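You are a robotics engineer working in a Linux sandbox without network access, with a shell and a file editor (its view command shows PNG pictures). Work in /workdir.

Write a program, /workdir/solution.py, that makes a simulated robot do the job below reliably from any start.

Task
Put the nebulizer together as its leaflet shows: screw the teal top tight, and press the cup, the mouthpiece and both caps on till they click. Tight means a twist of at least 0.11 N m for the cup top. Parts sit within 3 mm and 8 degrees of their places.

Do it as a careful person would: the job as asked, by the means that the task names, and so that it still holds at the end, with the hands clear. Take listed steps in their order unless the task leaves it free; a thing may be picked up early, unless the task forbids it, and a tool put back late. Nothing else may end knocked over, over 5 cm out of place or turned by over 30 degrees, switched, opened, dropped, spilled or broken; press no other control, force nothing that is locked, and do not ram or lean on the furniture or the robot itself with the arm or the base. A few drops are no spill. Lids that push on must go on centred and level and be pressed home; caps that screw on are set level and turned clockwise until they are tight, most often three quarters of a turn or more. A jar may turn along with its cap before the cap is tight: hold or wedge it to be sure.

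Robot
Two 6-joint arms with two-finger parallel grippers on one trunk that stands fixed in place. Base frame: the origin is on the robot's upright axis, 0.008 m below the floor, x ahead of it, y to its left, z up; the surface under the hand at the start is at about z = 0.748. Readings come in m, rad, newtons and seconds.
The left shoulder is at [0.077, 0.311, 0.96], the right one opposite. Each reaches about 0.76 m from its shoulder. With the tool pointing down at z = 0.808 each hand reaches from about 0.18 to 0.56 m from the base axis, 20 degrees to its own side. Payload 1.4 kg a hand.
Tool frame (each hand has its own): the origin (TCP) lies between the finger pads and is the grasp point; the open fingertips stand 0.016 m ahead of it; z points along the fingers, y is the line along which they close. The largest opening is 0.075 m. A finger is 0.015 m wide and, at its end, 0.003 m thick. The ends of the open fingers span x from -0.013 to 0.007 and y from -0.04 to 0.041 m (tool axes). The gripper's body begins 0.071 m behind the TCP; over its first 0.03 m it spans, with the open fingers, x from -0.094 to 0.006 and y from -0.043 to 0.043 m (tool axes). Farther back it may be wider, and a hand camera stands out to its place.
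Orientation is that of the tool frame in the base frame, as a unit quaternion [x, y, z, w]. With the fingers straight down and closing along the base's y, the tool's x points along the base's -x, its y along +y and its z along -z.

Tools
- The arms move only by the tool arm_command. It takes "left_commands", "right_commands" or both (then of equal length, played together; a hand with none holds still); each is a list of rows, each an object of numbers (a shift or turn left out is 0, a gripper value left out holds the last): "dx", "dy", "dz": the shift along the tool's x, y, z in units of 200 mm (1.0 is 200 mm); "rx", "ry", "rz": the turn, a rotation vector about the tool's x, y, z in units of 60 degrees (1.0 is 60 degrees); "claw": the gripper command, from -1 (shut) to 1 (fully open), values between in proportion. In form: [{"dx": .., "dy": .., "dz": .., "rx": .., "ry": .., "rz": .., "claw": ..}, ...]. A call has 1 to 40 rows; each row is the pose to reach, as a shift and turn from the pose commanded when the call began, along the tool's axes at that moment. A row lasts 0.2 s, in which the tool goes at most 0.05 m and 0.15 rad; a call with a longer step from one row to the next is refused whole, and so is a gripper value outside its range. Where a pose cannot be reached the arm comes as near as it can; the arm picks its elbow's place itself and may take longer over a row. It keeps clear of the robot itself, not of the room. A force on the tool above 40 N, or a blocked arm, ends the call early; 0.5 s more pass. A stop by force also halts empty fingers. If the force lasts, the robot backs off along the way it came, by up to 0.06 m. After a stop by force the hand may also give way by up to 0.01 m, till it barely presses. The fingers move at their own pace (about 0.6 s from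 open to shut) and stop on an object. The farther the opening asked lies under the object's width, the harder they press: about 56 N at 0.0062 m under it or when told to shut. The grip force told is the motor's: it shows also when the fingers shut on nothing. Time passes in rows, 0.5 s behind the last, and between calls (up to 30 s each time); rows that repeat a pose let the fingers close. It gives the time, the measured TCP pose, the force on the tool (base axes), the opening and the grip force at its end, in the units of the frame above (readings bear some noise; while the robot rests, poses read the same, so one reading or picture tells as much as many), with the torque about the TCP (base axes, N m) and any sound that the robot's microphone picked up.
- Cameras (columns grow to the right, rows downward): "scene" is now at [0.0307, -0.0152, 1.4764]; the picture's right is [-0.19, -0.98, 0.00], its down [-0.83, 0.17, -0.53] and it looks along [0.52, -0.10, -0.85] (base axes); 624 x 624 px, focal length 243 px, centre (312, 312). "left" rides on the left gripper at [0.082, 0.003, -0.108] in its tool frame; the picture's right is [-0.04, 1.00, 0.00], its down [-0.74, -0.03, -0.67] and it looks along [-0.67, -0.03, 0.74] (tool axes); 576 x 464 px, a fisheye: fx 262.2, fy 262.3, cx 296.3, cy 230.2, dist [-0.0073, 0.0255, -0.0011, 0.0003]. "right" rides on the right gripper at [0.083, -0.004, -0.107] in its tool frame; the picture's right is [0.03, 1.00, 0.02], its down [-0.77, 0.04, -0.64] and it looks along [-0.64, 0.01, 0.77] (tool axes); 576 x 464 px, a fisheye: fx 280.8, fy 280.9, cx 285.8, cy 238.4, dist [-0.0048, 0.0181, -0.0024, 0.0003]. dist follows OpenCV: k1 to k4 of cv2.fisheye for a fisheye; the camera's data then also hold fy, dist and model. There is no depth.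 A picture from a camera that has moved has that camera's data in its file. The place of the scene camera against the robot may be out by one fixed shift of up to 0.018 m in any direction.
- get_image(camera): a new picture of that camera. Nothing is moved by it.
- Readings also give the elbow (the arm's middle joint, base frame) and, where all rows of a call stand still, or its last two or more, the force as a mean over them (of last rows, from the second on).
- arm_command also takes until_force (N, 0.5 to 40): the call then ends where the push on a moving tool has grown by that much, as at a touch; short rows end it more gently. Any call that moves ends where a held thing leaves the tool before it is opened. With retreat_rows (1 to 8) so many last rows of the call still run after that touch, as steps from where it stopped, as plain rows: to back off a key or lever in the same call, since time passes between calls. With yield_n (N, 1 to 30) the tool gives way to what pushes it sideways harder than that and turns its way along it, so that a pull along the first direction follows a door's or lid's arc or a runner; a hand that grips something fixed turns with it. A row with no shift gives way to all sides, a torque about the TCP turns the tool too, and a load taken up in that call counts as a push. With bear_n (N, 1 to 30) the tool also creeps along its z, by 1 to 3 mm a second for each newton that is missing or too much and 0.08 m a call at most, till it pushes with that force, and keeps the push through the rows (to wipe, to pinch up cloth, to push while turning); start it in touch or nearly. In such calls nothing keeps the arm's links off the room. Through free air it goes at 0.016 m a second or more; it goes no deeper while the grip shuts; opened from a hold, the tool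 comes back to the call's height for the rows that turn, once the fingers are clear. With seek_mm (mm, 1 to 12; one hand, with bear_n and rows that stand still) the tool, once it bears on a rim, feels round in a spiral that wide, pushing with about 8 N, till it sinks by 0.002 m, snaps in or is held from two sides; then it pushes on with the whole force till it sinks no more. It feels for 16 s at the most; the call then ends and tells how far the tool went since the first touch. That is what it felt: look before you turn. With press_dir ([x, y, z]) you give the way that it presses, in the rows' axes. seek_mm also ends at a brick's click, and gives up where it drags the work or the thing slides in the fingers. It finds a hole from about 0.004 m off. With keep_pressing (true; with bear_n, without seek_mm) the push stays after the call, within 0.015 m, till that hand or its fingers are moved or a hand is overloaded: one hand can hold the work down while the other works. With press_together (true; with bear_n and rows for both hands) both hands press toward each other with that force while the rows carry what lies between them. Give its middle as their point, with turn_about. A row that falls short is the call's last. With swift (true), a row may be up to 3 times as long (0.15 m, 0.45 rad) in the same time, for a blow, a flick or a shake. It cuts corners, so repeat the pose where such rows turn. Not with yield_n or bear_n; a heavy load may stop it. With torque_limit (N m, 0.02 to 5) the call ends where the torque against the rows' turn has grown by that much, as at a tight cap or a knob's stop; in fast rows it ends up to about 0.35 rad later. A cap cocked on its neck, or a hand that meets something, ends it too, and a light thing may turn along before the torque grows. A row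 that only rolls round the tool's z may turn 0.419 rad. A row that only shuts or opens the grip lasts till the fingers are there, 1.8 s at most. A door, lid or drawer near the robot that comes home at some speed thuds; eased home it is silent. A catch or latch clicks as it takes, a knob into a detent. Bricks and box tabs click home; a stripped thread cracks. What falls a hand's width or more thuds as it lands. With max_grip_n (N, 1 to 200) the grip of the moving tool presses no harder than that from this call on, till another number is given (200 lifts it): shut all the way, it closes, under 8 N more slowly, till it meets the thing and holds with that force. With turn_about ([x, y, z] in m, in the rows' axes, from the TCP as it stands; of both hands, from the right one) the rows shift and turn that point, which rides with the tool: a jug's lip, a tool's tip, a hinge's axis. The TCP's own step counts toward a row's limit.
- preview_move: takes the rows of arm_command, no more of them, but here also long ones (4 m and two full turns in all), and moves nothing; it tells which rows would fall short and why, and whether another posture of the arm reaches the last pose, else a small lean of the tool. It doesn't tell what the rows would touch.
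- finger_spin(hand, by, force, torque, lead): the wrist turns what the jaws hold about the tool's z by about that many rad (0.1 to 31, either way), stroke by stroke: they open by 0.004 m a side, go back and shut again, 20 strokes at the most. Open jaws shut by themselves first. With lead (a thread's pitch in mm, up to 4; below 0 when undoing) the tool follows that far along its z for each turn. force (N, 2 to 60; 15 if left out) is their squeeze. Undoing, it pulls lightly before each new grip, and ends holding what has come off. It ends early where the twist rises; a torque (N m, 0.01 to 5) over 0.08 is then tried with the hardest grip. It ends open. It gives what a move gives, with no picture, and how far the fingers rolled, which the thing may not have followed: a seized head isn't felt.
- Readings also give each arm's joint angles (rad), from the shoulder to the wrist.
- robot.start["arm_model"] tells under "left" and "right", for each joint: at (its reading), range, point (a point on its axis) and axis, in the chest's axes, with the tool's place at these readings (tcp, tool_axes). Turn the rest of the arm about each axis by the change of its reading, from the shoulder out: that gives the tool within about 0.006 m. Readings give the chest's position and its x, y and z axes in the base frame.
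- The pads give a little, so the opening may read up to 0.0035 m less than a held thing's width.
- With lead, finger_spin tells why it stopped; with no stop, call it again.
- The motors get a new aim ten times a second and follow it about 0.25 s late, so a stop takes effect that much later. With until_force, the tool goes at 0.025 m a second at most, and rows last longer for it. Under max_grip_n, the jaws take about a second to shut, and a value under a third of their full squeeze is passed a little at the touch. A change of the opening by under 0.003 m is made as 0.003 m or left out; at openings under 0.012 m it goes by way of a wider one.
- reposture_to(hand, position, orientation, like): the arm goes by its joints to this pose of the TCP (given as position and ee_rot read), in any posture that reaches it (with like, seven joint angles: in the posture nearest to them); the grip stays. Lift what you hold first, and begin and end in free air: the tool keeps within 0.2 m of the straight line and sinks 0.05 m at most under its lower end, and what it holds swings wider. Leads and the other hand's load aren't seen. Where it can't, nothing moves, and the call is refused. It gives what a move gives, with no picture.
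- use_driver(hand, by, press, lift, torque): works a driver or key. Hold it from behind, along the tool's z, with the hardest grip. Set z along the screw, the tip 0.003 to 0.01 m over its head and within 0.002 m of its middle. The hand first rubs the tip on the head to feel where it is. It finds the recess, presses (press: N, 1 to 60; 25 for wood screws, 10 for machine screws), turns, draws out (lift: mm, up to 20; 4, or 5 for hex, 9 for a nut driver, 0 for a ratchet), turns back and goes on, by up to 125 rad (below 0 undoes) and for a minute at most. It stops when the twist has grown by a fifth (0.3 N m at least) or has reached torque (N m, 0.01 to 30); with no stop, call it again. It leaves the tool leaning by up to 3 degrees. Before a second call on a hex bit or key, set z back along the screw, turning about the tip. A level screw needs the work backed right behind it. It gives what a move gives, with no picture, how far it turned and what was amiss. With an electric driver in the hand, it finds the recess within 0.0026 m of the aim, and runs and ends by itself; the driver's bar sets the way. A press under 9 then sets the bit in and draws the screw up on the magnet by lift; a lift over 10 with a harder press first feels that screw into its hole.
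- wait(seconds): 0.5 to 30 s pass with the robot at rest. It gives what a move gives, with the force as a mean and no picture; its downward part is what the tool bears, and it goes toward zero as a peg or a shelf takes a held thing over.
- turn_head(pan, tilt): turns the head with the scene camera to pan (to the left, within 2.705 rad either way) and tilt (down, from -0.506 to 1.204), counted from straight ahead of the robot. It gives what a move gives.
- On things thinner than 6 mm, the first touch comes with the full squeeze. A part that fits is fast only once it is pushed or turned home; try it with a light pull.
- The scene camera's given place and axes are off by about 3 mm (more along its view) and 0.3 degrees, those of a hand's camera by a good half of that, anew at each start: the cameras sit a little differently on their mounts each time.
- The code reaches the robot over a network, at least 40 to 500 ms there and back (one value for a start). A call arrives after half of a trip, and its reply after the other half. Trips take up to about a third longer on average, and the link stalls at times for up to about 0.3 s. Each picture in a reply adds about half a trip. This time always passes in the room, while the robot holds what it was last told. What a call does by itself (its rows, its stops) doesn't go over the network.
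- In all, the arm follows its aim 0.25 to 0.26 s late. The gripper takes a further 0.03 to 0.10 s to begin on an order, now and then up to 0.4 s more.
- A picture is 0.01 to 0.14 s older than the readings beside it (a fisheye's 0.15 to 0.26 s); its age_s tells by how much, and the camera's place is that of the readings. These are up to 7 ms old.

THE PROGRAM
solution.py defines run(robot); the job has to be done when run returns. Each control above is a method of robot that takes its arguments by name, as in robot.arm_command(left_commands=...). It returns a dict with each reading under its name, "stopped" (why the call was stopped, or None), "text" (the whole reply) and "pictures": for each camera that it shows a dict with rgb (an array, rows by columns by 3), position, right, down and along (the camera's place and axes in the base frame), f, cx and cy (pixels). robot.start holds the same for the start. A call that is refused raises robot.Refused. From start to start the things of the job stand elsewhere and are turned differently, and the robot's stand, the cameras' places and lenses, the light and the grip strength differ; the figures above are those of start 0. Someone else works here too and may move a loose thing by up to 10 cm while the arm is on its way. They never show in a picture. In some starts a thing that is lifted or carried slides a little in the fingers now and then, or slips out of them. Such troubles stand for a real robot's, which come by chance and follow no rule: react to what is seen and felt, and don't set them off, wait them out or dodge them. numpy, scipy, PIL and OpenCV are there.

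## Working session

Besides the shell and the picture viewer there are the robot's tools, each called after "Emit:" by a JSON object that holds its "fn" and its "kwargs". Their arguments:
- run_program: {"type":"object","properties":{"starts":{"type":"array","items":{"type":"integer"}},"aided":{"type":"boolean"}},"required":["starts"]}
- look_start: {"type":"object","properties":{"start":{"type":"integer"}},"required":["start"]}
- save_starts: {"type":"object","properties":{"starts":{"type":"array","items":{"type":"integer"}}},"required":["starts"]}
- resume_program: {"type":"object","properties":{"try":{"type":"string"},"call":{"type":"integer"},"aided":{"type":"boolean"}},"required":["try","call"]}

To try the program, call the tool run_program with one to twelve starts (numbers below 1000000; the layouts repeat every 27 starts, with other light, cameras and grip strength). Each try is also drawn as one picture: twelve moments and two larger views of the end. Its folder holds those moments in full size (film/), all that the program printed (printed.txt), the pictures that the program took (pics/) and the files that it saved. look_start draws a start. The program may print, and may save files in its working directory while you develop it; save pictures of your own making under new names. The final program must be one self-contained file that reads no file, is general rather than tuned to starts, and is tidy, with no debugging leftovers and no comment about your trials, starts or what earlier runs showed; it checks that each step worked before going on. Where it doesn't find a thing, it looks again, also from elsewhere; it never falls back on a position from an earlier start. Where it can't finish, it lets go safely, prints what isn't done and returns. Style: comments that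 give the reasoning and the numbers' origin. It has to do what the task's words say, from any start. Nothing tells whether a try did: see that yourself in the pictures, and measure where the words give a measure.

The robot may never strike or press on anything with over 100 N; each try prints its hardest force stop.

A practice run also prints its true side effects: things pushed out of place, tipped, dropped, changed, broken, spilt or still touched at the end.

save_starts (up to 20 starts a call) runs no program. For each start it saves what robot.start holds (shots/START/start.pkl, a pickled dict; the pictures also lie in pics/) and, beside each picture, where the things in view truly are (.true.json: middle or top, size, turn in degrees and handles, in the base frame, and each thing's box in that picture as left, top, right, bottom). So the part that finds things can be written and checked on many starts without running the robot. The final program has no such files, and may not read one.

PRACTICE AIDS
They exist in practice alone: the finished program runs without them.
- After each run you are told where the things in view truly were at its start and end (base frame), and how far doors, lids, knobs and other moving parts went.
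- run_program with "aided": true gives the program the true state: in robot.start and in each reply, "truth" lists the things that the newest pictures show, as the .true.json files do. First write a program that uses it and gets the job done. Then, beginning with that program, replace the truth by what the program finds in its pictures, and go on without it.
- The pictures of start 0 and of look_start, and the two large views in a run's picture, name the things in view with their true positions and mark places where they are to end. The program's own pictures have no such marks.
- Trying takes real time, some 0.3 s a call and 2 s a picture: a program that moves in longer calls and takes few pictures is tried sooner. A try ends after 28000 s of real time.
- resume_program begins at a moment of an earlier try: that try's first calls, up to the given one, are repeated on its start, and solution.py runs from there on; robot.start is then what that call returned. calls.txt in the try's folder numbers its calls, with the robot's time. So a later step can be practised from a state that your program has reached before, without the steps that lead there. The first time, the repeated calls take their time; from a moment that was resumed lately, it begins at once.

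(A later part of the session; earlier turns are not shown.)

```bash
cd /workdir; ls; wc -l src/*; cat dev/final.sh dev/mk.sh; cat src/b_shapes.py
```

```text
dev
pics
runs
shots
solution.py
src
start0
   246 src/a_base.py
   162 src/b_shapes.py
   312 src/c_vision.py
   210 src/d_arm.py
   251 src/e_bench.py
   175 src/f_moves.py
   164 src/g_survey.py
   150 src/h_plans.py
   172 src/i_hands.py
   148 src/j_fit.py
   198 src/z_run.py
  2188 total
#!/bin/bash
cd /workdir; cat src/[a-z]_*.py | grep -vE '^\s*(dbg|draw)\(|#DEV' > solution.py
python - <<'P'
import ast,re,builtins,collections
s=open('solution.py').read();t=ast.parse(s);words=collections.Counter(re.findall(r'\w+',re.sub(r'""".*?"""|#[^\n]*','',s,flags=re.S)))
defs=set()
for n in ast.walk(t):
    if isinstance(n,(ast.FunctionDef,ast.ClassDef)): defs.add(n.name)
    elif isinstance(n,ast.Name) and isinstance(n.ctx,ast.Store): defs.add(n.id)
    elif isinstance(n,ast.arg): defs.add(n.arg)
    elif isinstance(n,ast.alias): defs.add(n.asname or n.name)
    elif isinstance(n,ast.ExceptHandler) and n.name: defs.add(n.name)
print('undefined',{n.id for n in ast.walk(t) if isinstance(n,ast.Name)}-defs-set(dir(builtins)))
print('once',[d for d in defs if words[d]<2])
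print('attr never read',{n.attr for n in ast.walk(t) if isinstance(n,ast.Attribute) and isinstance(n.ctx,ast.Store)}-{n.attr for n in ast.walk(t) if isinstance(n,ast.Attribute) and isinstance(n.ctx,ast.Load)})
for f in ast.walk(t):
    if isinstance(f,ast.FunctionDef):
        N=[n for n in ast.walk(f) if isinstance(n,ast.Name)];u=({n.id for n in N if isinstance(n.ctx,ast.Store)}|{a.arg for a in f.args.args})-{n.id for n in N if isinstance(n.ctx,ast.Load)}-{'_','self'}
        if u: print('unused in',f.name,u)
print(s.count('\n'),'lines; over 120:',sum(len(l)>120 for l in s.split('\n')))
P
#!/bin/bash
# build a development solution.py: sources + optional experiment + logging tail
cd /workdir; cat src/[a-z]_*.py ${1:+dev/$1} dev/tail.py > solution.py; python -c "import ast;ast.parse(open('solution.py').read())"; wc -l solution.py


# ---------------------------------------------------------------- the things
# Shapes are in mm, measured by fitting outlines to pictures. A set of parts is
# some percent larger or smaller as a whole; that scale is measured on the spot.

@dataclass(frozen=True)
class Kind:
    """What is known beforehand about a part. Heights count from its foot."""
    profile: tuple      # (radius, height) from the foot over the top
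    height: float
    grips: tuple        # (radius, lowest, highest) of the walls it may be held by
    rests: tuple        # the attitudes, other than upright, in which it can lie
    colour: tuple       # log red/green, blue/green and brightness against a tray's floor
    socket: tuple       # where its axis belongs on the compressor
    seat: float         # the height of its foot over the table when it is pushed home
    entry: float        # how far above that it first meets what takes it
    onto: str = None    # the part that it goes onto, if not the compressor
    bind: float = 0.0   # how far above it a push fit has to be pressed from; 0 for other parts
    squeeze: int = 200  # the grip's limit in N; 200 is the full grip of about 54 N
    spout: tuple = ()
    tab: bool = False   # whether a flat tab, which may face any way, stands above the profile
    cap: bool = False   # whether only its hollow tells its foot from its top


def tilted(*degrees):
    return tuple(ry(tilt * DEG) for tilt in degrees)


FILTER_SOCKET, VIAL_SOCKET, CUP_SOCKET = (-56.1, 26.4), (-56.1, -27.7), (48.1, 8.3)
PLATE = 61.2        # height of the compressor's blue plate
FLOOR = 4.0         # height of a tray's floor

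# In the leaflet's order. Its view from above has the spout toward the
# compressor's front, which is -y of both.
KINDS = {
    "air filter": Kind(
        profile=((9.7, 0.6), (9.7, 25.3), (0, 25.3)), height=26,
        grips=((10, 1, 25),), rests=tilted(90), colour=(0.03, -0.05, 0),
        socket=FILTER_SOCKET, seat=61, entry=13.5, squeeze=15),
    "filter cap": Kind(
        profile=((17.05, 0.4), (17.05, 31.3), (0, 31.3)), height=32,
        grips=((17, 1, 31),), rests=tilted(90), colour=(0.02, -0.01, -0.45),
        socket=FILTER_SOCKET, seat=61, entry=26, onto="air filter", bind=3, cap=True),
    "saline vial": Kind(
        profile=((6.7, 0.4), (6.7, 34.2), (2.9, 39.3), (0, 39.3)), height=50,
        grips=((7, 1, 34),), rests=tilted(90), colour=(0.3, 0.04, -0.3),
        socket=VIAL_SOCKET, seat=61, entry=13.5, squeeze=15, tab=True),
    "medicine cup": Kind(
        profile=((7.8, 0.3), (7.8, 15.9), (16.1, 15.9), (20, 21.8), (19.85, 55.8), (16.85, 55.8), (16.85, 22)),
        height=56, grips=((20, 22, 55), (8, 1, 15.5)), rests=tilted(90, 180), colour=(0.03, -0.01, 0.05),
        socket=CUP_SOCKET, seat=65, entry=16, bind=4),
    "mist baffle": Kind(
        profile=((7.7, 0.4), (7.7, 23.3), (14.1, 23.3), (14.1, 23.8), (5.8, 26.2), (5.8, 45.5), (0, 45.5)),
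        height=46, grips=((6, 27, 45.5),), rests=tilted(75, 111), colour=(-0.55, 0.45, -0.6),
        socket=CUP_SOCKET, seat=87, entry=16, onto="medicine cup", squeeze=25),
    "cup top": Kind(
        profile=((24.1, 0.2), (24.1, 12), (13.9, 27), (10.3, 27), (10.3, 41.6), (7.2, 41.6), (7.2, 30)),
        height=42, grips=((10.5, 28, 41.5), (24, 1, 12)), rests=tilted(115, 180), colour=(-0.85, 0.03, -0.7),
        socket=CUP_SOCKET, seat=118, entry=3, onto="medicine cup"),
    "mouthpiece": Kind(
        profile=((14.05, 0.3), (14.05, 42.2), (10.4, 42.2), (10.4, 49.8), (7.5, 49.8), (7.5, 42)), height=50,
        grips=((14, 1, 42), (10.5, 42.5, 49.5)), rests=tilted(90, -90) + (rx(38 * DEG), rx(170 * DEG)),
        colour=(0.04, -0.04, -0.05), socket=CUP_SOCKET, seat=138.5, entry=14, onto="cup top", bind=9,
        spout=((8, 26.1, 8.8, 8.5), (56.2, 37.7, 13.55, 4.2))),
    "valve cap": Kind(
        profile=((14.4, 0.6), (14.4, 15.3), (0, 15.3)), height=16,
        grips=((14.5, 1, 15),), rests=tilted(90), colour=(-0.58, -0.48, -0.55),
        socket=CUP_SOCKET, seat=180, entry=8.5, onto="mouthpiece", bind=2, cap=True),
}

TRAYS = ("left tray", "right tray")
# A tray's ring (x, y, outer radius, inner radius, top) and peg (x, y, radius, top),
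# under the names of the parts that they are for.
STANDS = {"small stands": {"saline vial": (-42, 36, 10.1, 7.3, 13), "mist baffle": (42, 36, 3.6, 18)},
          "large stands": {"medicine cup": (-42, -34.4, 14.8, 9.3, 21), "mouthpiece": (42, 36.4, 10.1, 19)}}


def part_solid(kind, scale):
    lofts = [turned(kind.profile)] + ([spout(kind.spout)] if kind.spout else [])
    solid = Solid(*(loft * scale * MM for loft in lofts))
    if kind.tab:
        # It counts as an obstacle only.
        tab = turned([(6, kind.height - 5), (6, kind.height)]).reshape(-1, 3)[::3]
        solid.skin = np.vstack([solid.skin, tab * scale * MM])
    return solid


def resting_give(name):
    """How far a fit may move a thing that rests on the table or on a tray."""
    if name in TRAYS:
        return np.array([3, 3, 1, 0.2, 0.2, 3])
    # A tab that faces the camera looks like more of the body, and would draw the fit upward.
    return np.array([3, 3, 0 if KINDS[name].tab else 1, 2, 2, 5])


def squashed_filter(scale, pinch, share):
    """Gripped, the foam is an oval all along: as narrow as the fingers, and a little bulged."""
    oval = pinch[:3, :3] @ np.diag([1.3 - 0.3 * share, share, 1])
    return Solid(turned(KINDS["air filter"].profile) @ oval.T * scale * MM)


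def tube(x, y, outer, inner, foot, top):
    return turned([(outer, foot), (outer, top), (inner, top), (inner, top - 2)], x, y)


def tray_solid(scale):
    """The rim. The floor has no edges to show: it counts as an obstacle only."""
    solid = Solid(slab(85, 74.6, 12, [(0, 0), (0, 7.5), (2, 7.5)])[:-1] * scale * MM)
    solid.skin = np.vstack([solid.skin, box(range(-80, 81, 5), range(-70, 71, 5), [FLOOR]) * scale * MM])
    return solid


def stands_solid(name, scale):
    (*ring, ring_top), (x, y, radius, top) = STANDS[name].values()
    lofts = tube(*ring, FLOOR, ring_top), turned([(radius, FLOOR), (radius, top), (0, top)], x, y)
    return Solid(*(loft * scale * MM for loft in lofts))


def compressor_solid(scale):
    body = [(6.2, 7), (1.8, 8.8), (0, 13.2), (0, 46.3), (1.4, 51.6), (5.2, 55.4), (10.5, 56.8)]
    lofts = (slab(95, 65, 12, body), slab(83.6, 53.4, 13.1, [(0, 56.8), (0, PLATE)]),
             tube(*FILTER_SOCKET, 13.1, 10, PLATE, 74.6), tube(*VIAL_SOCKET, 11, 7.7, PLATE, 75),
             tube(*CUP_SOCKET, 16, 8.6, PLATE, 81))
    return Solid(*(loft * scale * MM for loft in lofts), creases_above=(PLATE + 1) * scale * MM)


# --------------------------------------------------------------- the gripper
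# In the tool's axes and in mm, from the robot's description and its own pictures.

FINGER = ((-50, 7, -74, 22.5), (-13, 7, -27, 7), (15.3, 6, -5.7, 2.6))     # z, front x, back x, thickness
HEEL = ((-27, 7, -13), (-94, 16, -36), (-94, 25, -62), (7, 25, -62), (7, 22, -50))      # x, thickness, z
WIDEST = 0.075


def finger_loft(sign):
    rings = [np.array([(front, 0, z), (front, sign * thick, z), (back, sign * thick, z), (back, 0, z)])[::sign]
             for z, front, back, thick in FINGER]
    return np.array([[rings[0].mean(0)] * 4] + rings + [[rings[-1].mean(0)] * 4]) * MM


def finger_pieces(openings):
    """The room that the fingers take at these openings and between them."""
    pieces = []
    for sign in (1, -1):
        rings = finger_loft(sign)
        heel = np.array([(x, sign * y, z) for x, thick, z in HEEL for y in (0, thick)]) * MM
        pieces += [np.vstack([piece + [0, sign * opening / 2, 0] for opening in openings])
                   for piece in (np.vstack(rings[2:4]), np.vstack([rings[2], heel]))]
    return pieces


def body_pieces():
    """The rail block and the motor behind it."""
    return [box((-96, 7), (-46, 46), (-80, -58)) * MM, np.vstack(turned([(36, -210), (36, -75)], x=-44)[1:, ::4]) * MM]


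def camera_pieces(mount):
    """The camera, a 22 mm cube behind its lens, and its stalk."""
    camera = carry(mount, box((-14, 14), (-14, 14), (-28, 3)) * MM)
    root = box((-10,), (-6, 6), (-128, -110)) * MM
    return [camera, np.vstack([camera.mean(0) + box(*[(-6 * MM, 6 * MM)] * 3), root])]
```

```bash
cd /workdir; cat src/e_bench.py src/f_moves.py src/g_survey.py
```

```text
# -------------------------------------------------------- what is on the table

TABLE = 0.748
STEADY = (1.5, 1.5, 1.5, 0.2, 0.2, 0.2)      # what calibration leaves of a tool's error
PLATE_BLUE = (-0.4, 0.25, -0.2)


class Bench:
    """The arms' calibration and the places of all things, kept up by pictures.

    A Kalman filter holds both arms' errors, then the compressor's x, y and turn,
    and the scale of the set. Its frame is fixed to the work: the table is at
    TABLE and the compressor starts where the head sees it. How high and where
    the robot really stands against them is measured as an error of its arms."""

    def __init__(self, robot):
        self.robot = robot
        self.arms = [Arm(robot, "left"), Arm(robot, "right")]
        self.state = np.r_[np.zeros(2 * len(Arm.ERRORS) + 3), 1]
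        self.spread = np.diag(np.r_[Arm.ERRORS, Arm.ERRORS, 0, 0, 0, 0.05] ** 2)
        about_work = shift(0.55) @ rz(2 * DEG) @ shift(-0.55)
        for doubt in (shift(x=0.012), shift(y=0.012), shift(z=0.01), about_work):
            both = np.r_[np.ravel([np.r_[np.zeros(18), twist(inv(arm.base) @ doubt @ arm.base), np.zeros(6)]
                                   for arm in self.arms]), np.zeros(4)]
            self.spread += np.outer(both, both)
        self.scale, self.solids, self.things = 0.0, {}, {}
        self.compressor = self.things["compressor"] = Thing("compressor", None, Link(np.eye(4)))
        self.adopt()

    def other(self, arm):
        return self.arms[arm is self.arms[0]]

    @property
    def clicked(self):
        """Whether a click has been heard since the last call of listen."""
        return any(arm.clicked for arm in self.arms)

    def listen(self):
        for arm in self.arms:
            arm.clicked = False

    def all_but(self, *names):
        return [thing for thing in self.things.values() if thing.name not in names]

    def adopt(self):
        """Hand the filter's state on to the arms and the things."""
        for arm, errors in zip(self.arms, self.state[:-4].reshape(2, -1)):
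            arm.correct_by(errors)
        self.compressor.link.prior = shift(*self.state[-4:-2], TABLE) @ rz(self.state[-2])
        if abs(self.state[-1] - self.scale) > 0.001:
            self.scale = self.state[-1]
            self.solids = {"compressor": compressor_solid(self.scale)}
            self.solids.update(dict.fromkeys(TRAYS, tray_solid(self.scale)))
            self.solids.update({name: stands_solid(name, self.scale) for name in STANDS})
            self.solids.update({name: part_solid(kind, self.scale) for name, kind in KINDS.items()})
            for thing in self.all_but() + [arm.held for arm in self.arms if arm.held]:
                thing.solid = self.solids[thing.name]

    def loosen(self, metres):
        """Allow for the compressor having slid by about that much."""
        for k, sigma in ((-4, metres), (-3, metres), (-2, metres / 0.1)):
            self.spread[k, k] += sigma ** 2

    def picture(self, arm):
        """A new view of a hand's camera, placed by the calibration."""
        view = View(self.robot.get_image(camera=arm.side)["pictures"][arm.side])
        view.arm, view.read, view.grey = arm, arm.read, arm.grey
        view.tool = Link(arm.pose, give=STEADY)
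        view.link = Link(arm.mount, view.tool)
        other = self.other(arm)
        view.blockers = [(Thing(arm.side, arm.shape(arm.opening, camera=False), view.tool), 1.0 * MM),
                         (Thing(other.side, other.shape(other.opening), Link(other.pose)), 2.0 * MM)]
        return view

    def check_mount(self, arm):
        """The camera sits some millimetres off its told place: measure it on the fingers."""
        view = self.picture(arm)
        fingers = [Thing(sign, Solid(finger_loft(sign), creases_above=1),
                         Link(shift(y=sign * arm.opening / 2), view.tool)) for sign in (1, -1)]
        view.link = Link(arm.mount, view.tool, (1.5, 1.5, 2.5, 0.15, 0.15, 0.15))
        view.blockers = [(Thing("rail", Hulls([box((-96, 8), (-70, 70), (-80, -46)) * MM]), view.tool), 0)]
        snap(view.link, [view], fingers, fingers, 20)
        refine([view.link], [view], fingers, fingers)
        if min(line.support() for line in outlines([view], fingers, fingers)) > 0.5:
            arm.mount = view.link.local

    def mismatch(self, view, state, seen):
        """The tool by the filter's state against the tool as seen on the compressor."""
        seen = frame(seen[:3, :3], seen[:3, 3] * state[-1])
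        tool = shift(*state[-4:-2], TABLE) @ rz(state[-2]) @ seen @ inv(view.arm.mount)
        return twist(inv(tool) @ view.arm.true(view.read, state[:-4].reshape(2, -1)[self.arms.index(view.arm)]))

    def linearise(self, view, state, seen):
        miss = self.mismatch(view, state, seen)
        return miss, np.array([self.mismatch(view, state + 1e-6 * step, seen) - miss
                               for step in np.eye(len(state))]).T / 1e-6

    def camera_on_compressor(self, view):
        seen = inv(self.compressor.pose) @ view.link.pose
        return frame(seen[:3, :3], seen[:3, 3] / self.scale)

    def fit_on_compressor(self, view, start, give):
        """Shift the view until the compressor fits; returns the support and the tool's pose."""
        tool, target, others = view.tool, [self.compressor], self.all_but()
        steady, tool.prior, tool.give = tool.give, start, give
        snap(tool, [view], target, others, 14)
        tool.settle()
        tool.give = 6 * steady
        information = refine([tool], [view], target, others, (5, 4, 3, 2, 1.5)) / np.outer(tool.give, tool.give)
        tool.settle()
        tool.give = steady
        return Outline(view, self.compressor, others).support(), tool.pose, information

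    def compressor_fits(self, view, expected):
        """Fits of the compressor: first where it is expected, then farther afield."""
        yield self.fit_on_compressor(view, expected, 2 * view.tool.give)
        here = self.compressor.pose
        rests = [shift(z=TABLE) @ rz(self.state[-2] + turn * DEG) for turn in range(-40, 41, 4)]
        # Before calibration, scale, table and arm together can make it look 15 % off in size.
        for farther in (0,) if view.arm.calibrated else (0, 0.07, -0.07, 0.14, -0.14):
            view.tool.prior = start = shift(*farther * (expected @ view.arm.mount - here)[:3, 3]) @ expected
            for pose in search(self.compressor.solid, None, rests, [view], here[:2, 3], 0.14, 4 * MM, (), keep=4):
                yield self.fit_on_compressor(view, here @ inv(pose) @ start, 4 * view.tool.give)

    def register(self, view):
        """Calibrate on the compressor in this view. True if that worked, False
        if it is not to be found, None if too little of it can show."""
        tool, share = view.tool, Outline(view, self.compressor, self.all_but()).share
        # A part of the outline will do to follow it, but not to find it.
        if share < (0.3 if view.arm.calibrated else 0.75):
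            return None
        fits = []
        for fit in self.compressor_fits(view, tool.pose):
            fits.append(fit)
            if fit[0] > 0.62 or share < 0.6:
                break
        support, tool.prior, information = max(fits, key=lambda fit: fit[0])
        if support > 0.55:
            noise = inv(information + np.eye(6)) + np.diag(tool.give ** 2)
            seen, state = self.camera_on_compressor(view), self.state
            for turn in range(3):
                miss, slope = self.linearise(view, state, seen)
                # Six standard deviations off: somebody has moved the compressor.
                if turn == 0 and miss @ inv(slope @ self.spread @ slope.T + noise) @ miss > 60:
                    self.loosen(0.05)
                gain = self.spread @ slope.T @ inv(slope @ self.spread @ slope.T + noise)
                state = self.state + gain @ (slope @ (state - self.state) - miss)
            self.state, self.spread = state, self.spread - gain @ slope @ self.spread
            self.adopt()
            view.arm.calibrated = True
        tool.prior = view.arm.true(view.read)
        return support > 0.55

    def spot_compressor(self):
        """Find the compressor from the head, which is good to about 12 mm."""
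        view = View(self.robot.get_image(camera="scene")["pictures"]["scene"])
        solid, best = self.solids["compressor"], (0.0, None)
        rests = [shift(z=TABLE) @ rz(turn * DEG) for turn in range(0, 360, 6)]
        for pose in search(solid, PLATE_BLUE, rests, [view], (0.52, 0), 0.4, 5 * MM, (), keep=8):
            thing = Thing("compressor", solid, Link(pose, give=(8, 8, 0, 0, 0, 3)))
            # Moving the camera along its line of sight stands in for the unknown scale.
            sight = thing.middle - view.told[:3, 3]
            zoom = Link(shift(*view.told[:3, 3]) @ rz(bearing(sight)) @ ry(angle_between(sight, UP)),
                        give=(0, 0, 50, 0, 0, 0))
            view.link = Link(inv(zoom.pose) @ view.told, zoom)
            refine([thing.link, zoom], [view], [thing], (), (4, 3, 2, 2))
            # The body is the same either way round; the white sockets on the blue plate tell which.
            plate = at_height(grid((0, 0), 40, 10).reshape(-1, 2) * [1.8, 1], PLATE)
            sockets = np.array([FILTER_SOCKET + (72,), VIAL_SOCKET + (72,), CUP_SOCKET + (75,)])
            pixels = (view.project(carry(thing.pose, points * self.scale * MM)) for points in (plate, sockets))
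            blue, ringed = (likeness(view.tints(each), PLATE_BLUE).mean() for each in pixels)
            score = Outline(view, thing).support() * min(1, 5 * blue) * (1 - 0.3 * ringed / (blue + 1e-6))
            best = max(best, (score, thing.pose), key=lambda pair: pair[0])
        if best[0] > 0.3:
            self.state[-4:-1] = *best[1][:2, 3], bearing(best[1][:2, 0])
            self.loosen(0.015 * any(arm.calibrated for arm in self.arms))
            self.adopt()
        return best[0] > 0.3

    def floor_at(self, point):
        """The height of what a part at this point would rest on."""
        tops = [(tray, (85, 75), FLOOR) for tray in TRAYS] + [("compressor", (88, 58), PLATE)]
        under = [top for name, half, top in tops if name in self.things
                 and (abs(carry(inv(self.things[name].pose), point)[:2]) < np.array(half) * self.scale * MM).all()]
        return TABLE + self.scale * MM * max(under, default=0)

    def rests(self, name, attitudes, floor):
        """The poses in which a part lies in these attitudes, its middle over the origin."""
        solid, poses = self.solids[name], []
        for laid in attitudes:
            laid = shift(*-carry(laid, solid.middle)[:2], floor - carry(laid, solid.corners)[:, 2].min()) @ laid
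            round_about = not KINDS[name].spout and abs(laid[2, 2]) > 0.99
            poses += [rz(turn * DEG) @ laid for turn in range(0, 1 if round_about else 360, 10)]
        return poses

    def fitted(self, name, pose, views, give):
        """A thing moved from this pose onto the nearest edges."""
        thing = Thing(name, self.solids[name], Link(pose))
        refine([thing.hinge(give)], views, [thing], self.all_but(), (4, 3, 2, 1.5))
        thing.fix()
        return thing

    def followed(self, name, pose, views, give, reach):
        """A thing moved from this pose onto the best edges within reach."""
        thing = Thing(name, self.solids[name], Link(pose))
        follow(thing.hinge(give), views, thing, self.all_but(), reach)
        thing.fix()
        return thing

    def evidence(self, thing, views):
        """The edges' support for a thing, lessened where its colour is wrong
        or little of it shows."""
        lines = outlines(views, [thing], self.all_but())
        if not lines:
            return 0.0
        shares = np.array([line.share for line in lines])
        if thing.name not in KINDS:
            return shares @ [line.support() for line in lines] / (shares.sum() + 0.1)
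        support = shares @ [line.salience() for line in lines] / (shares.sum() + 0.1 * len(views))
        tints = np.vstack([line.view.tints((line.pixels - 3 * line.across)[line.rim]) for line in lines])
        return support * min(1, 0.3 + 1.5 * likeness(tints, KINDS[thing.name].colour).sum() / (len(tints) + 1))

    def find_tray(self, name, views, centre):
        """Find the tray near a point; its floor then serves as the camera's grey."""
        rests = [shift(z=TABLE) @ rz(turn * DEG) for turn in range(0, 180, 4)]
        poses = search(self.solids[name], None, rests, views, centre, 0.18, 4 * MM, [self.compressor], keep=4)
        found = [self.followed(name, pose, views, (6, 6, 1, 0, 0, 3), 14)
                 for pose in poses if norm((pose - self.compressor.pose)[:2, 3]) > 0.12]
        tray = max(found, key=lambda thing: self.evidence(thing, views), default=None)
        if tray is None or self.evidence(tray, views) < 0.4:
            return None
        self.things[tray.name] = tray
        floor = carry(tray.pose, at_height(grid((0, 0), 0.06, 0.008).reshape(-1, 2), FLOOR * MM))
        for view in views:
            colours = sample(view.smooth, view.project(floor[view.shows(floor, self.all_but())]))
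            if len(colours) > 30:
                view.grey = view.arm.grey = np.log(np.median(colours, 0) + 10)
        return tray

    def align(self, views, things):
        """Take out what calibration leaves, so that the views agree on these things."""
        pivots = [thing.hinge(resting_give(thing.name)) for thing in things]
        parts = [thing for thing in things if thing.name not in TRAYS]
        for view in views:
            # A tray's rim is four close edges: too easy to snap to the wrong one.
            snap(view.tool, [view], parts + [self.compressor], self.all_but(), 8)
        refine(pivots + [view.tool for view in views], views, things + [self.compressor], self.all_but())
        for thing in things:
            thing.fix()


# ------------------------------------------------------------- getting about

ROOM = 0.018        # kept around a travelling hand, which trails its command by up to 10 mm
LIMB = 0.08         # the robot refuses to bring its wrists' axes closer than twice this


class Mover(Bench):
    """Moves the hands among the things, and to where their cameras see."""

    def obstacles(self, *but):
        return np.vstack([carry(thing.pose, thing.solid.skin) for thing in self.all_but(*but)])

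    @staticmethod
    def clearance(hand, pose, cloud, held=None, most=ROOM):
        """The room around a hand and what it holds, counted up to most."""
        gap = most
        for solid, place in [(hand, pose)] + ([(held.solid, pose @ held.pose)] if held else []):
            x, _, z = carry(place, solid.corners).T
            # The shelf that carries the arms ends at x = 0.16, its top at z = 0.9.
            gap = min(solid.gap(carry(inv(place), cloud), gap), z.min() - TABLE, np.maximum(x - 0.16, z - 0.9).min())
< truncated lines 274-319 >
....opening)]
        # The fingers move from half way on, where nothing can be between them.
        half = len(way) // 2 if opening and abs(opening - arm.opening) > 3 * MM else 0
        arm.play(way[:half])
        arm.play(way[half:] + way[-1:], opening)

    def is_clear(self, arm):
        """Whether a hand has nothing close about it or between its fingers."""
        return self.clearance(arm.shape(0, arm.opening), arm.pose, self.obstacles(), arm.held) > 0.012

    def withdraw(self, arm):
        """Draw a hand out from among things: upward, backward or between, whichever has most room."""
        cloud, here = self.obstacles(), arm.pose

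        def room(way):
            poses = [shift(*length * MM * way) @ here for length in (8, 15, 25, 37, 50)]
            gaps = [self.clearance(arm.shape(arm.opening), pose, cloud, arm.held) for pose in poses]
            return min(gaps) + 0.1 * np.mean(gaps) - (arm.ease(poses[-1]) < 0.05)

        way = max((unit(up * UP - (1 - up) * here[:3, 2]) for up in ((1,) if arm.held else (1, 0.5, 0))), key=room)
        # The joints come unstuck one by one, which sends the hand up to 10 mm
        # astray. So it goes in growing steps, and each one takes that back.
        for step in np.array([4, 5, 6, 8, 10, 12, 15, 20, 20, 20]) * MM:
            miss = arm.miss(here)
            gone = -miss @ way
            if (gone > 0.025 and self.is_clear(arm)) or arm.ease(shift(*step * way) @ arm.pose) < 0:
                return
            astray = 0.7 * (miss + gone * way)
            arm.play([shift(*step * way + astray * UP) @ arm.sidestep(astray[:2])], pace=0.25)

    def viewpoint(self, arm, points, heading, slope, distance, way=()):
        """A tool pose from which the camera sees the points, as nearly as can be
        along this heading, down this slope and from this far, and that leaves
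        the other hand its way."""
        other, lens, middle = self.other(arm), arm.lens, points.mean(0)
        way = [other.pose, *way]
        neighbour = other.sweep(way, WIDEST)
        cloud = np.vstack([self.obstacles(), thinned(neighbour[0], 0.01)])
        options = sorted(itertools.product(range(-120, 121, 15), (0, -10, 10, 20, -20), (1, 1.15, 1.3, 1.5, 1.8),
                                           (27, 18, 35), (0, -15, 15, -30, 30)), key=self.detour)
        best = (np.inf, None)
        for option in options:
            if self.detour(option) > best[0]:
                break
            swing, steeper, farther, below, aside = option
            along = attitude(heading + swing * DEG, np.pi / 2 - slope - steeper * DEG)
            # The camera looks 42 degrees higher than the fingers point.
            pose = rz(aside * DEG) @ along @ ry((42 - below) * DEG)
            pose[:3, 3] = middle - distance * farther * along[:3, 2] - pose[:3, :3] @ arm.mount[:3, 3]
            if arm.ease(pose) < 0.15:
                continue
            lens.link = Link(pose @ arm.mount)
            lens.blockers = [(Thing(arm.side, arm.shape(WIDEST, camera=False), Link(pose)), 3 * MM),
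                             (Thing(other.side, other.shape(other.opening), Link(way[-1])), 0)]
            cost = self.detour(option) + 6 * (1 - lens.shows(points).mean())
            if (cost < best[0] and self.clearance(arm.shape(WIDEST), pose, cloud, most=0.04) > 0.035
                    and self.elbow_room(arm.sweep([pose], WIDEST), neighbour) > 0.03):
                best = (cost, pose)
        if best[1] is None:
            raise Trouble(f"the {arm.side} camera cannot get a view")
        return best[1]

    @staticmethod
    def detour(option):
        swing, steeper, farther, below, aside = option
        return abs(swing) / 40 + abs(steeper) / 30 + 2 * (farther - 1) + abs(below - 27) / 60 + abs(aside) / 100

    def look(self, arm):
        view = self.picture(arm)
        view.registered = self.register(view)
        return view

    def look_at(self, arm, points, heading, slope, distance):
        self.travel(arm, self.viewpoint(arm, points, heading, slope, distance), WIDEST)
        return self.look(arm)

    def facing(self, arm, point):
        return bearing(point[:2] - arm.base[:2, 3])

    def parking(self, arm):
        return shift(0.26, -0.42 * arm.mirror, 0.98) @ attitude(0, 0)

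    def park(self, arm):
        if norm((arm.pose - self.parking(arm))[:3, 3]) > 0.05:
            self.travel(arm, self.parking(arm))

    def park_both(self):
        """Either hand may have to go first to free the other's way."""
        with suppress(Trouble):
            self.park(self.arms[0])
        for arm in reversed(self.arms):
            self.park(arm)

    def calibrate(self, arm, postures=4):
        """Look at the compressor in differing postures; True if most of the looks found it."""
        views = []
        for swing, slope, distance in ((0, 40, 0.33), (-35, 35, 0.26), (35, 45, 0.26), (0, 25, 0.33))[:postures]:
            points = carry(self.compressor.pose, self.compressor.solid.skin[::40])
            heading = self.facing(arm, points.mean(0)) + swing * DEG
            views.append(self.look_at(arm, points, heading, slope * DEG, distance))
        return 2 * sum(view.registered is True for view in views) > postures

    def overview(self, arm, centre, radius, swings):
        """Views of a patch of the table from several sides."""
        self.park(self.other(arm))
        points = at_height(grid(centre, radius, radius / 3).reshape(-1, 2), TABLE + 0.02)
        return [self.look_at(arm, points, self.facing(arm, centre) + swing * DEG, 55 * DEG, 0.17 + 1.2 * radius)
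                for swing in swings]


# ------------------------------------------------------------ finding the parts

# Evidence: parts score 0.2 to 0.6, look-alikes up to 0.22, bare places under 0.1.
GONE, FOUND, SURE = 0.12, 0.19, 0.26
SPAN = 0.18         # how far around the middle of its views a search goes
PATCHES = list(itertools.product((0.36, 0.55), (-0.42, -0.21, 0, 0.21, 0.42)))     # they cover the hands' reach
HOLLOW = 0.27       # log brightness of a cap's rim over its middle: under 0.15 if closed, over 0.4 if open
SPINS = [rz(turn * DEG) for turn in range(0, 360, 15)]


class Surveyor(Mover):
    """Finds the trays and the loose parts."""

    def mounted(self, name):
        return name in self.things and self.things[name].link.hangs_on(self.compressor.link)

    def home(self, name, roughly=False):
        """Where a part belongs, on what takes it as last measured; roughly, before it is pressed."""
        kind = KINDS[name]
        pose = self.compressor.pose @ shift(*np.r_[kind.socket, kind.seat + roughly * kind.bind] * self.scale * MM)
        if kind.onto:
            under = self.things[kind.onto]
            pose[:2, 3] = carry(under.pose, UP * under.solid.high[2])[:2]
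        return pose

    def loose_near(self, centre):
        return [thing for thing in self.all_but(*STANDS)
                if not self.mounted(thing.name) and norm(thing.middle[:2] - centre) < SPAN]

    def find_stands(self, tray, views):
        """Which ring and peg the tray has, and which way round it lies. Grey on grey,
        they show faintly. So it also counts that their parts stand where they
        would be, and that the tray would face the same way as the compressor."""
        def score(thing):
            edges = sum(line.share * line.salience() for line in outlines(views, [thing], self.all_but())) / len(views)
            taken = sum(norm((inv(thing.pose) @ self.things[part].pose)[:2, 3] / self.scale / MM - stand[:2]) < 8
                        for part, stand in STANDS[thing.name].items() if part in self.things)
            return edges + 0.15 * taken + 0.05 * thing.pose[:3, 0] @ self.compressor.pose[:3, 0]

        stands = max((Thing(name, self.solids[name], Link(tray.pose @ rz(turn)))
                      for name in STANDS for turn in (0, np.pi) if name not in self.things), key=score)
        self.things[stands.name] = stands

    def guesses(self, name, views, centre, level):
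        """Rough poses of a part near the centre, standing or lying at about this level (mm)."""
        solid, floor = self.solids[name], TABLE + level * self.scale * MM
        if level == PLATE:
            for sunk, spin in itertools.product((0, 4, 8), SPINS if KINDS[name].spout else SPINS[:1]):
                yield shift(z=-sunk * MM) @ self.home(name, roughly=True) @ spin
        for attitudes in (tilted(0), KINDS[name].rests):
            for pose in search(solid, KINDS[name].colour, self.rests(name, attitudes, floor), views, centre, SPAN,
                               2.5 * MM, self.all_but(name, *STANDS), keep=8):
                yield shift(z=self.floor_at(carry(pose, solid.middle)) - floor) @ pose

    def assessed(self, name, pose, views, centre, closely):
        """A part fitted from this pose, with its evidence. That counts less at
        the edge of the views, and nothing where the part would be inside another."""
        part = self.fitted(name, pose, views, resting_give(name))
        if closely:
            part = self.followed(name, part.pose, views, np.minimum(resting_give(name), 2.6), 8)
        if all(part.solid.gap(carry(inv(part.pose) @ other.pose, other.solid.skin), 0) > -4.5 * MM
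               for other in self.all_but(name, *TRAYS, *STANDS)):
            part.evidence = self.evidence(part, views) - 0.8 * max(0, norm(part.middle[:2] - centre) - 0.12)
        return part

    def is_reversed(self, cap, views):
        """Whether a cap's top and foot are the other way round, which its outline cannot tell.
        The top is evenly shaded; the foot is a light rim about a dark hollow."""
        votes = 0.0
        for view in views:
            facing = unit(view.link.pose[:3, 3] - cap.middle) @ cap.pose[:3, 2]
            rings = np.outer((0.35, 0.86), (cap.solid.high[0], 0)) + (0, cap.solid.high[2] * (facing > 0))
            end = carry(cap.pose, turned(rings)[1:])
            if abs(facing) > 0.25 and view.shows(np.vstack(end), self.all_but(cap.name)).mean() > 0.9:
                inner, rim = view.tints(view.project(end))[..., 2]
                votes += facing * (np.percentile(rim, 20) - inner.mean() - HOLLOW)
                dbg('shade', cap.name, facing, float(np.percentile(rim, 20) - inner.mean()), 1)
        dbg('votes', votes, cap.pose[:3, 2], {k: v for k, v in LOG.truth.get(cap.name, {}).items() if k in ('tilt', 'yaw')})
        return votes > 0

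    def take_stock(self, names, views, centre, levels=(FLOOR,)):
        """Look for these parts, and keep what beats an earlier find. The clearest
        goes first: it helps to align the views for the pale ones."""
        found = [self.assessed(name, pose, views, centre, False) for name in names for level in levels
                 for pose in self.guesses(name, views, centre, level)]
        while True:
            found = [part for name in names for part in
                     sorted((part for part in found if part.name == name), key=lambda part: -part.evidence)[:5]]
            found = [self.assessed(part.name, part.pose, views, centre, True)
                     for part in found if part.evidence > GONE / 2]
            best = max(found, key=lambda part: part.evidence, default=None)
            if best is None or best.evidence < FOUND:
                return
            found = [part for part in found if part.name != best.name]
            dbg('find', best.name, best.evidence, best.middle * 1e3, round(best.pose[2, 2], 1))
            if best.name not in self.things or best.evidence > self.things[best.name].evidence:
                if KINDS[best.name].cap and self.is_reversed(best, views):
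                    best.link = Link(best.pose @ about(best.solid.middle, rx(np.pi)))
                self.things[best.name] = best
                self.align(views, self.loose_near(centre))

    def doubtful(self, name):
        return name not in self.things or not (self.mounted(name) or self.things[name].evidence >= SURE)

    def survey_side(self, arm):
        """Find the tray on this arm's side of the compressor anew, and the parts on and about it."""
        name = arm.side + " tray"
        centre = self.compressor.pose[:2, 3] + [-0.04, -0.24 * arm.mirror]
        if name in self.things:
            centre = self.things[name].pose[:2, 3]
            self.things = {key: thing for key, thing in self.things.items()
                           if self.mounted(key) or norm(thing.middle[:2] - centre) > SPAN}
        views = self.overview(arm, centre, 0.12, (0,))
        tray = self.find_tray(name, views, centre)
        centre = tray.pose[:2, 3] if tray else centre
        views += self.overview(arm, centre, 0.08, (-40, 0, 40))
        tray = self.find_tray(name, views, centre) or tray
        if tray:
            self.align(views, [tray])
        self.take_stock([part for part in KINDS if not self.mounted(part)], views, centre)
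        if tray:
            self.find_stands(tray, views)

    def locate(self, name, last):
        """Look for a part near where it was last known, and then all over the table."""
        self.things.pop(name, None)
        for arm in self.arms:
            tray = self.things.get(arm.side + " tray")
            if tray is None or norm(tray.middle[:2] - last) < 0.13:
                self.survey_side(arm)
        first = self.things[name].middle[:2] if name in self.things else last
        patches = sorted(PATCHES, key=lambda patch: norm(patch - last))
        for k, centre in enumerate(np.array([first] + patches)):
            # A faint find will do if a look of its own has it where it was expected.
            expected = k == 1 and name in self.things and norm(self.things[name].middle[:2] - first) < 0.03
            if expected or not self.doubtful(name):
                break
            views = self.overview(self.arms[int(centre[1] < 0)], centre, 0.09, (-40, 0, 40))
            self.align(views, [thing for thing in self.loose_near(centre) if thing.name != name])
            self.take_stock([name], views, centre, (FLOOR, PLATE))
        if name not in self.things:
            raise Trouble(f"the {name} is not to be found")

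    def find_compressor(self, arm, postures):
        """Measure the compressor with a hand; the head tells where to look if need be."""
        if any(each.calibrated for each in self.arms) and self.calibrate(arm, postures):
            return
        for pan in (0.0, 0.3, -0.3):
            self.park_both()
            self.robot.turn_head(pan=pan, tilt=0.9)
            if self.spot_compressor() and self.calibrate(arm, postures):
                return
        raise Trouble("the compressor is not to be found")

    def survey(self):
        for arm in self.arms:
            arm.reposture(self.parking(arm))
            self.check_mount(arm)
        for arm in self.arms:
            self.park(self.other(arm))
            self.find_compressor(arm, 4)
            self.survey_side(arm)
```

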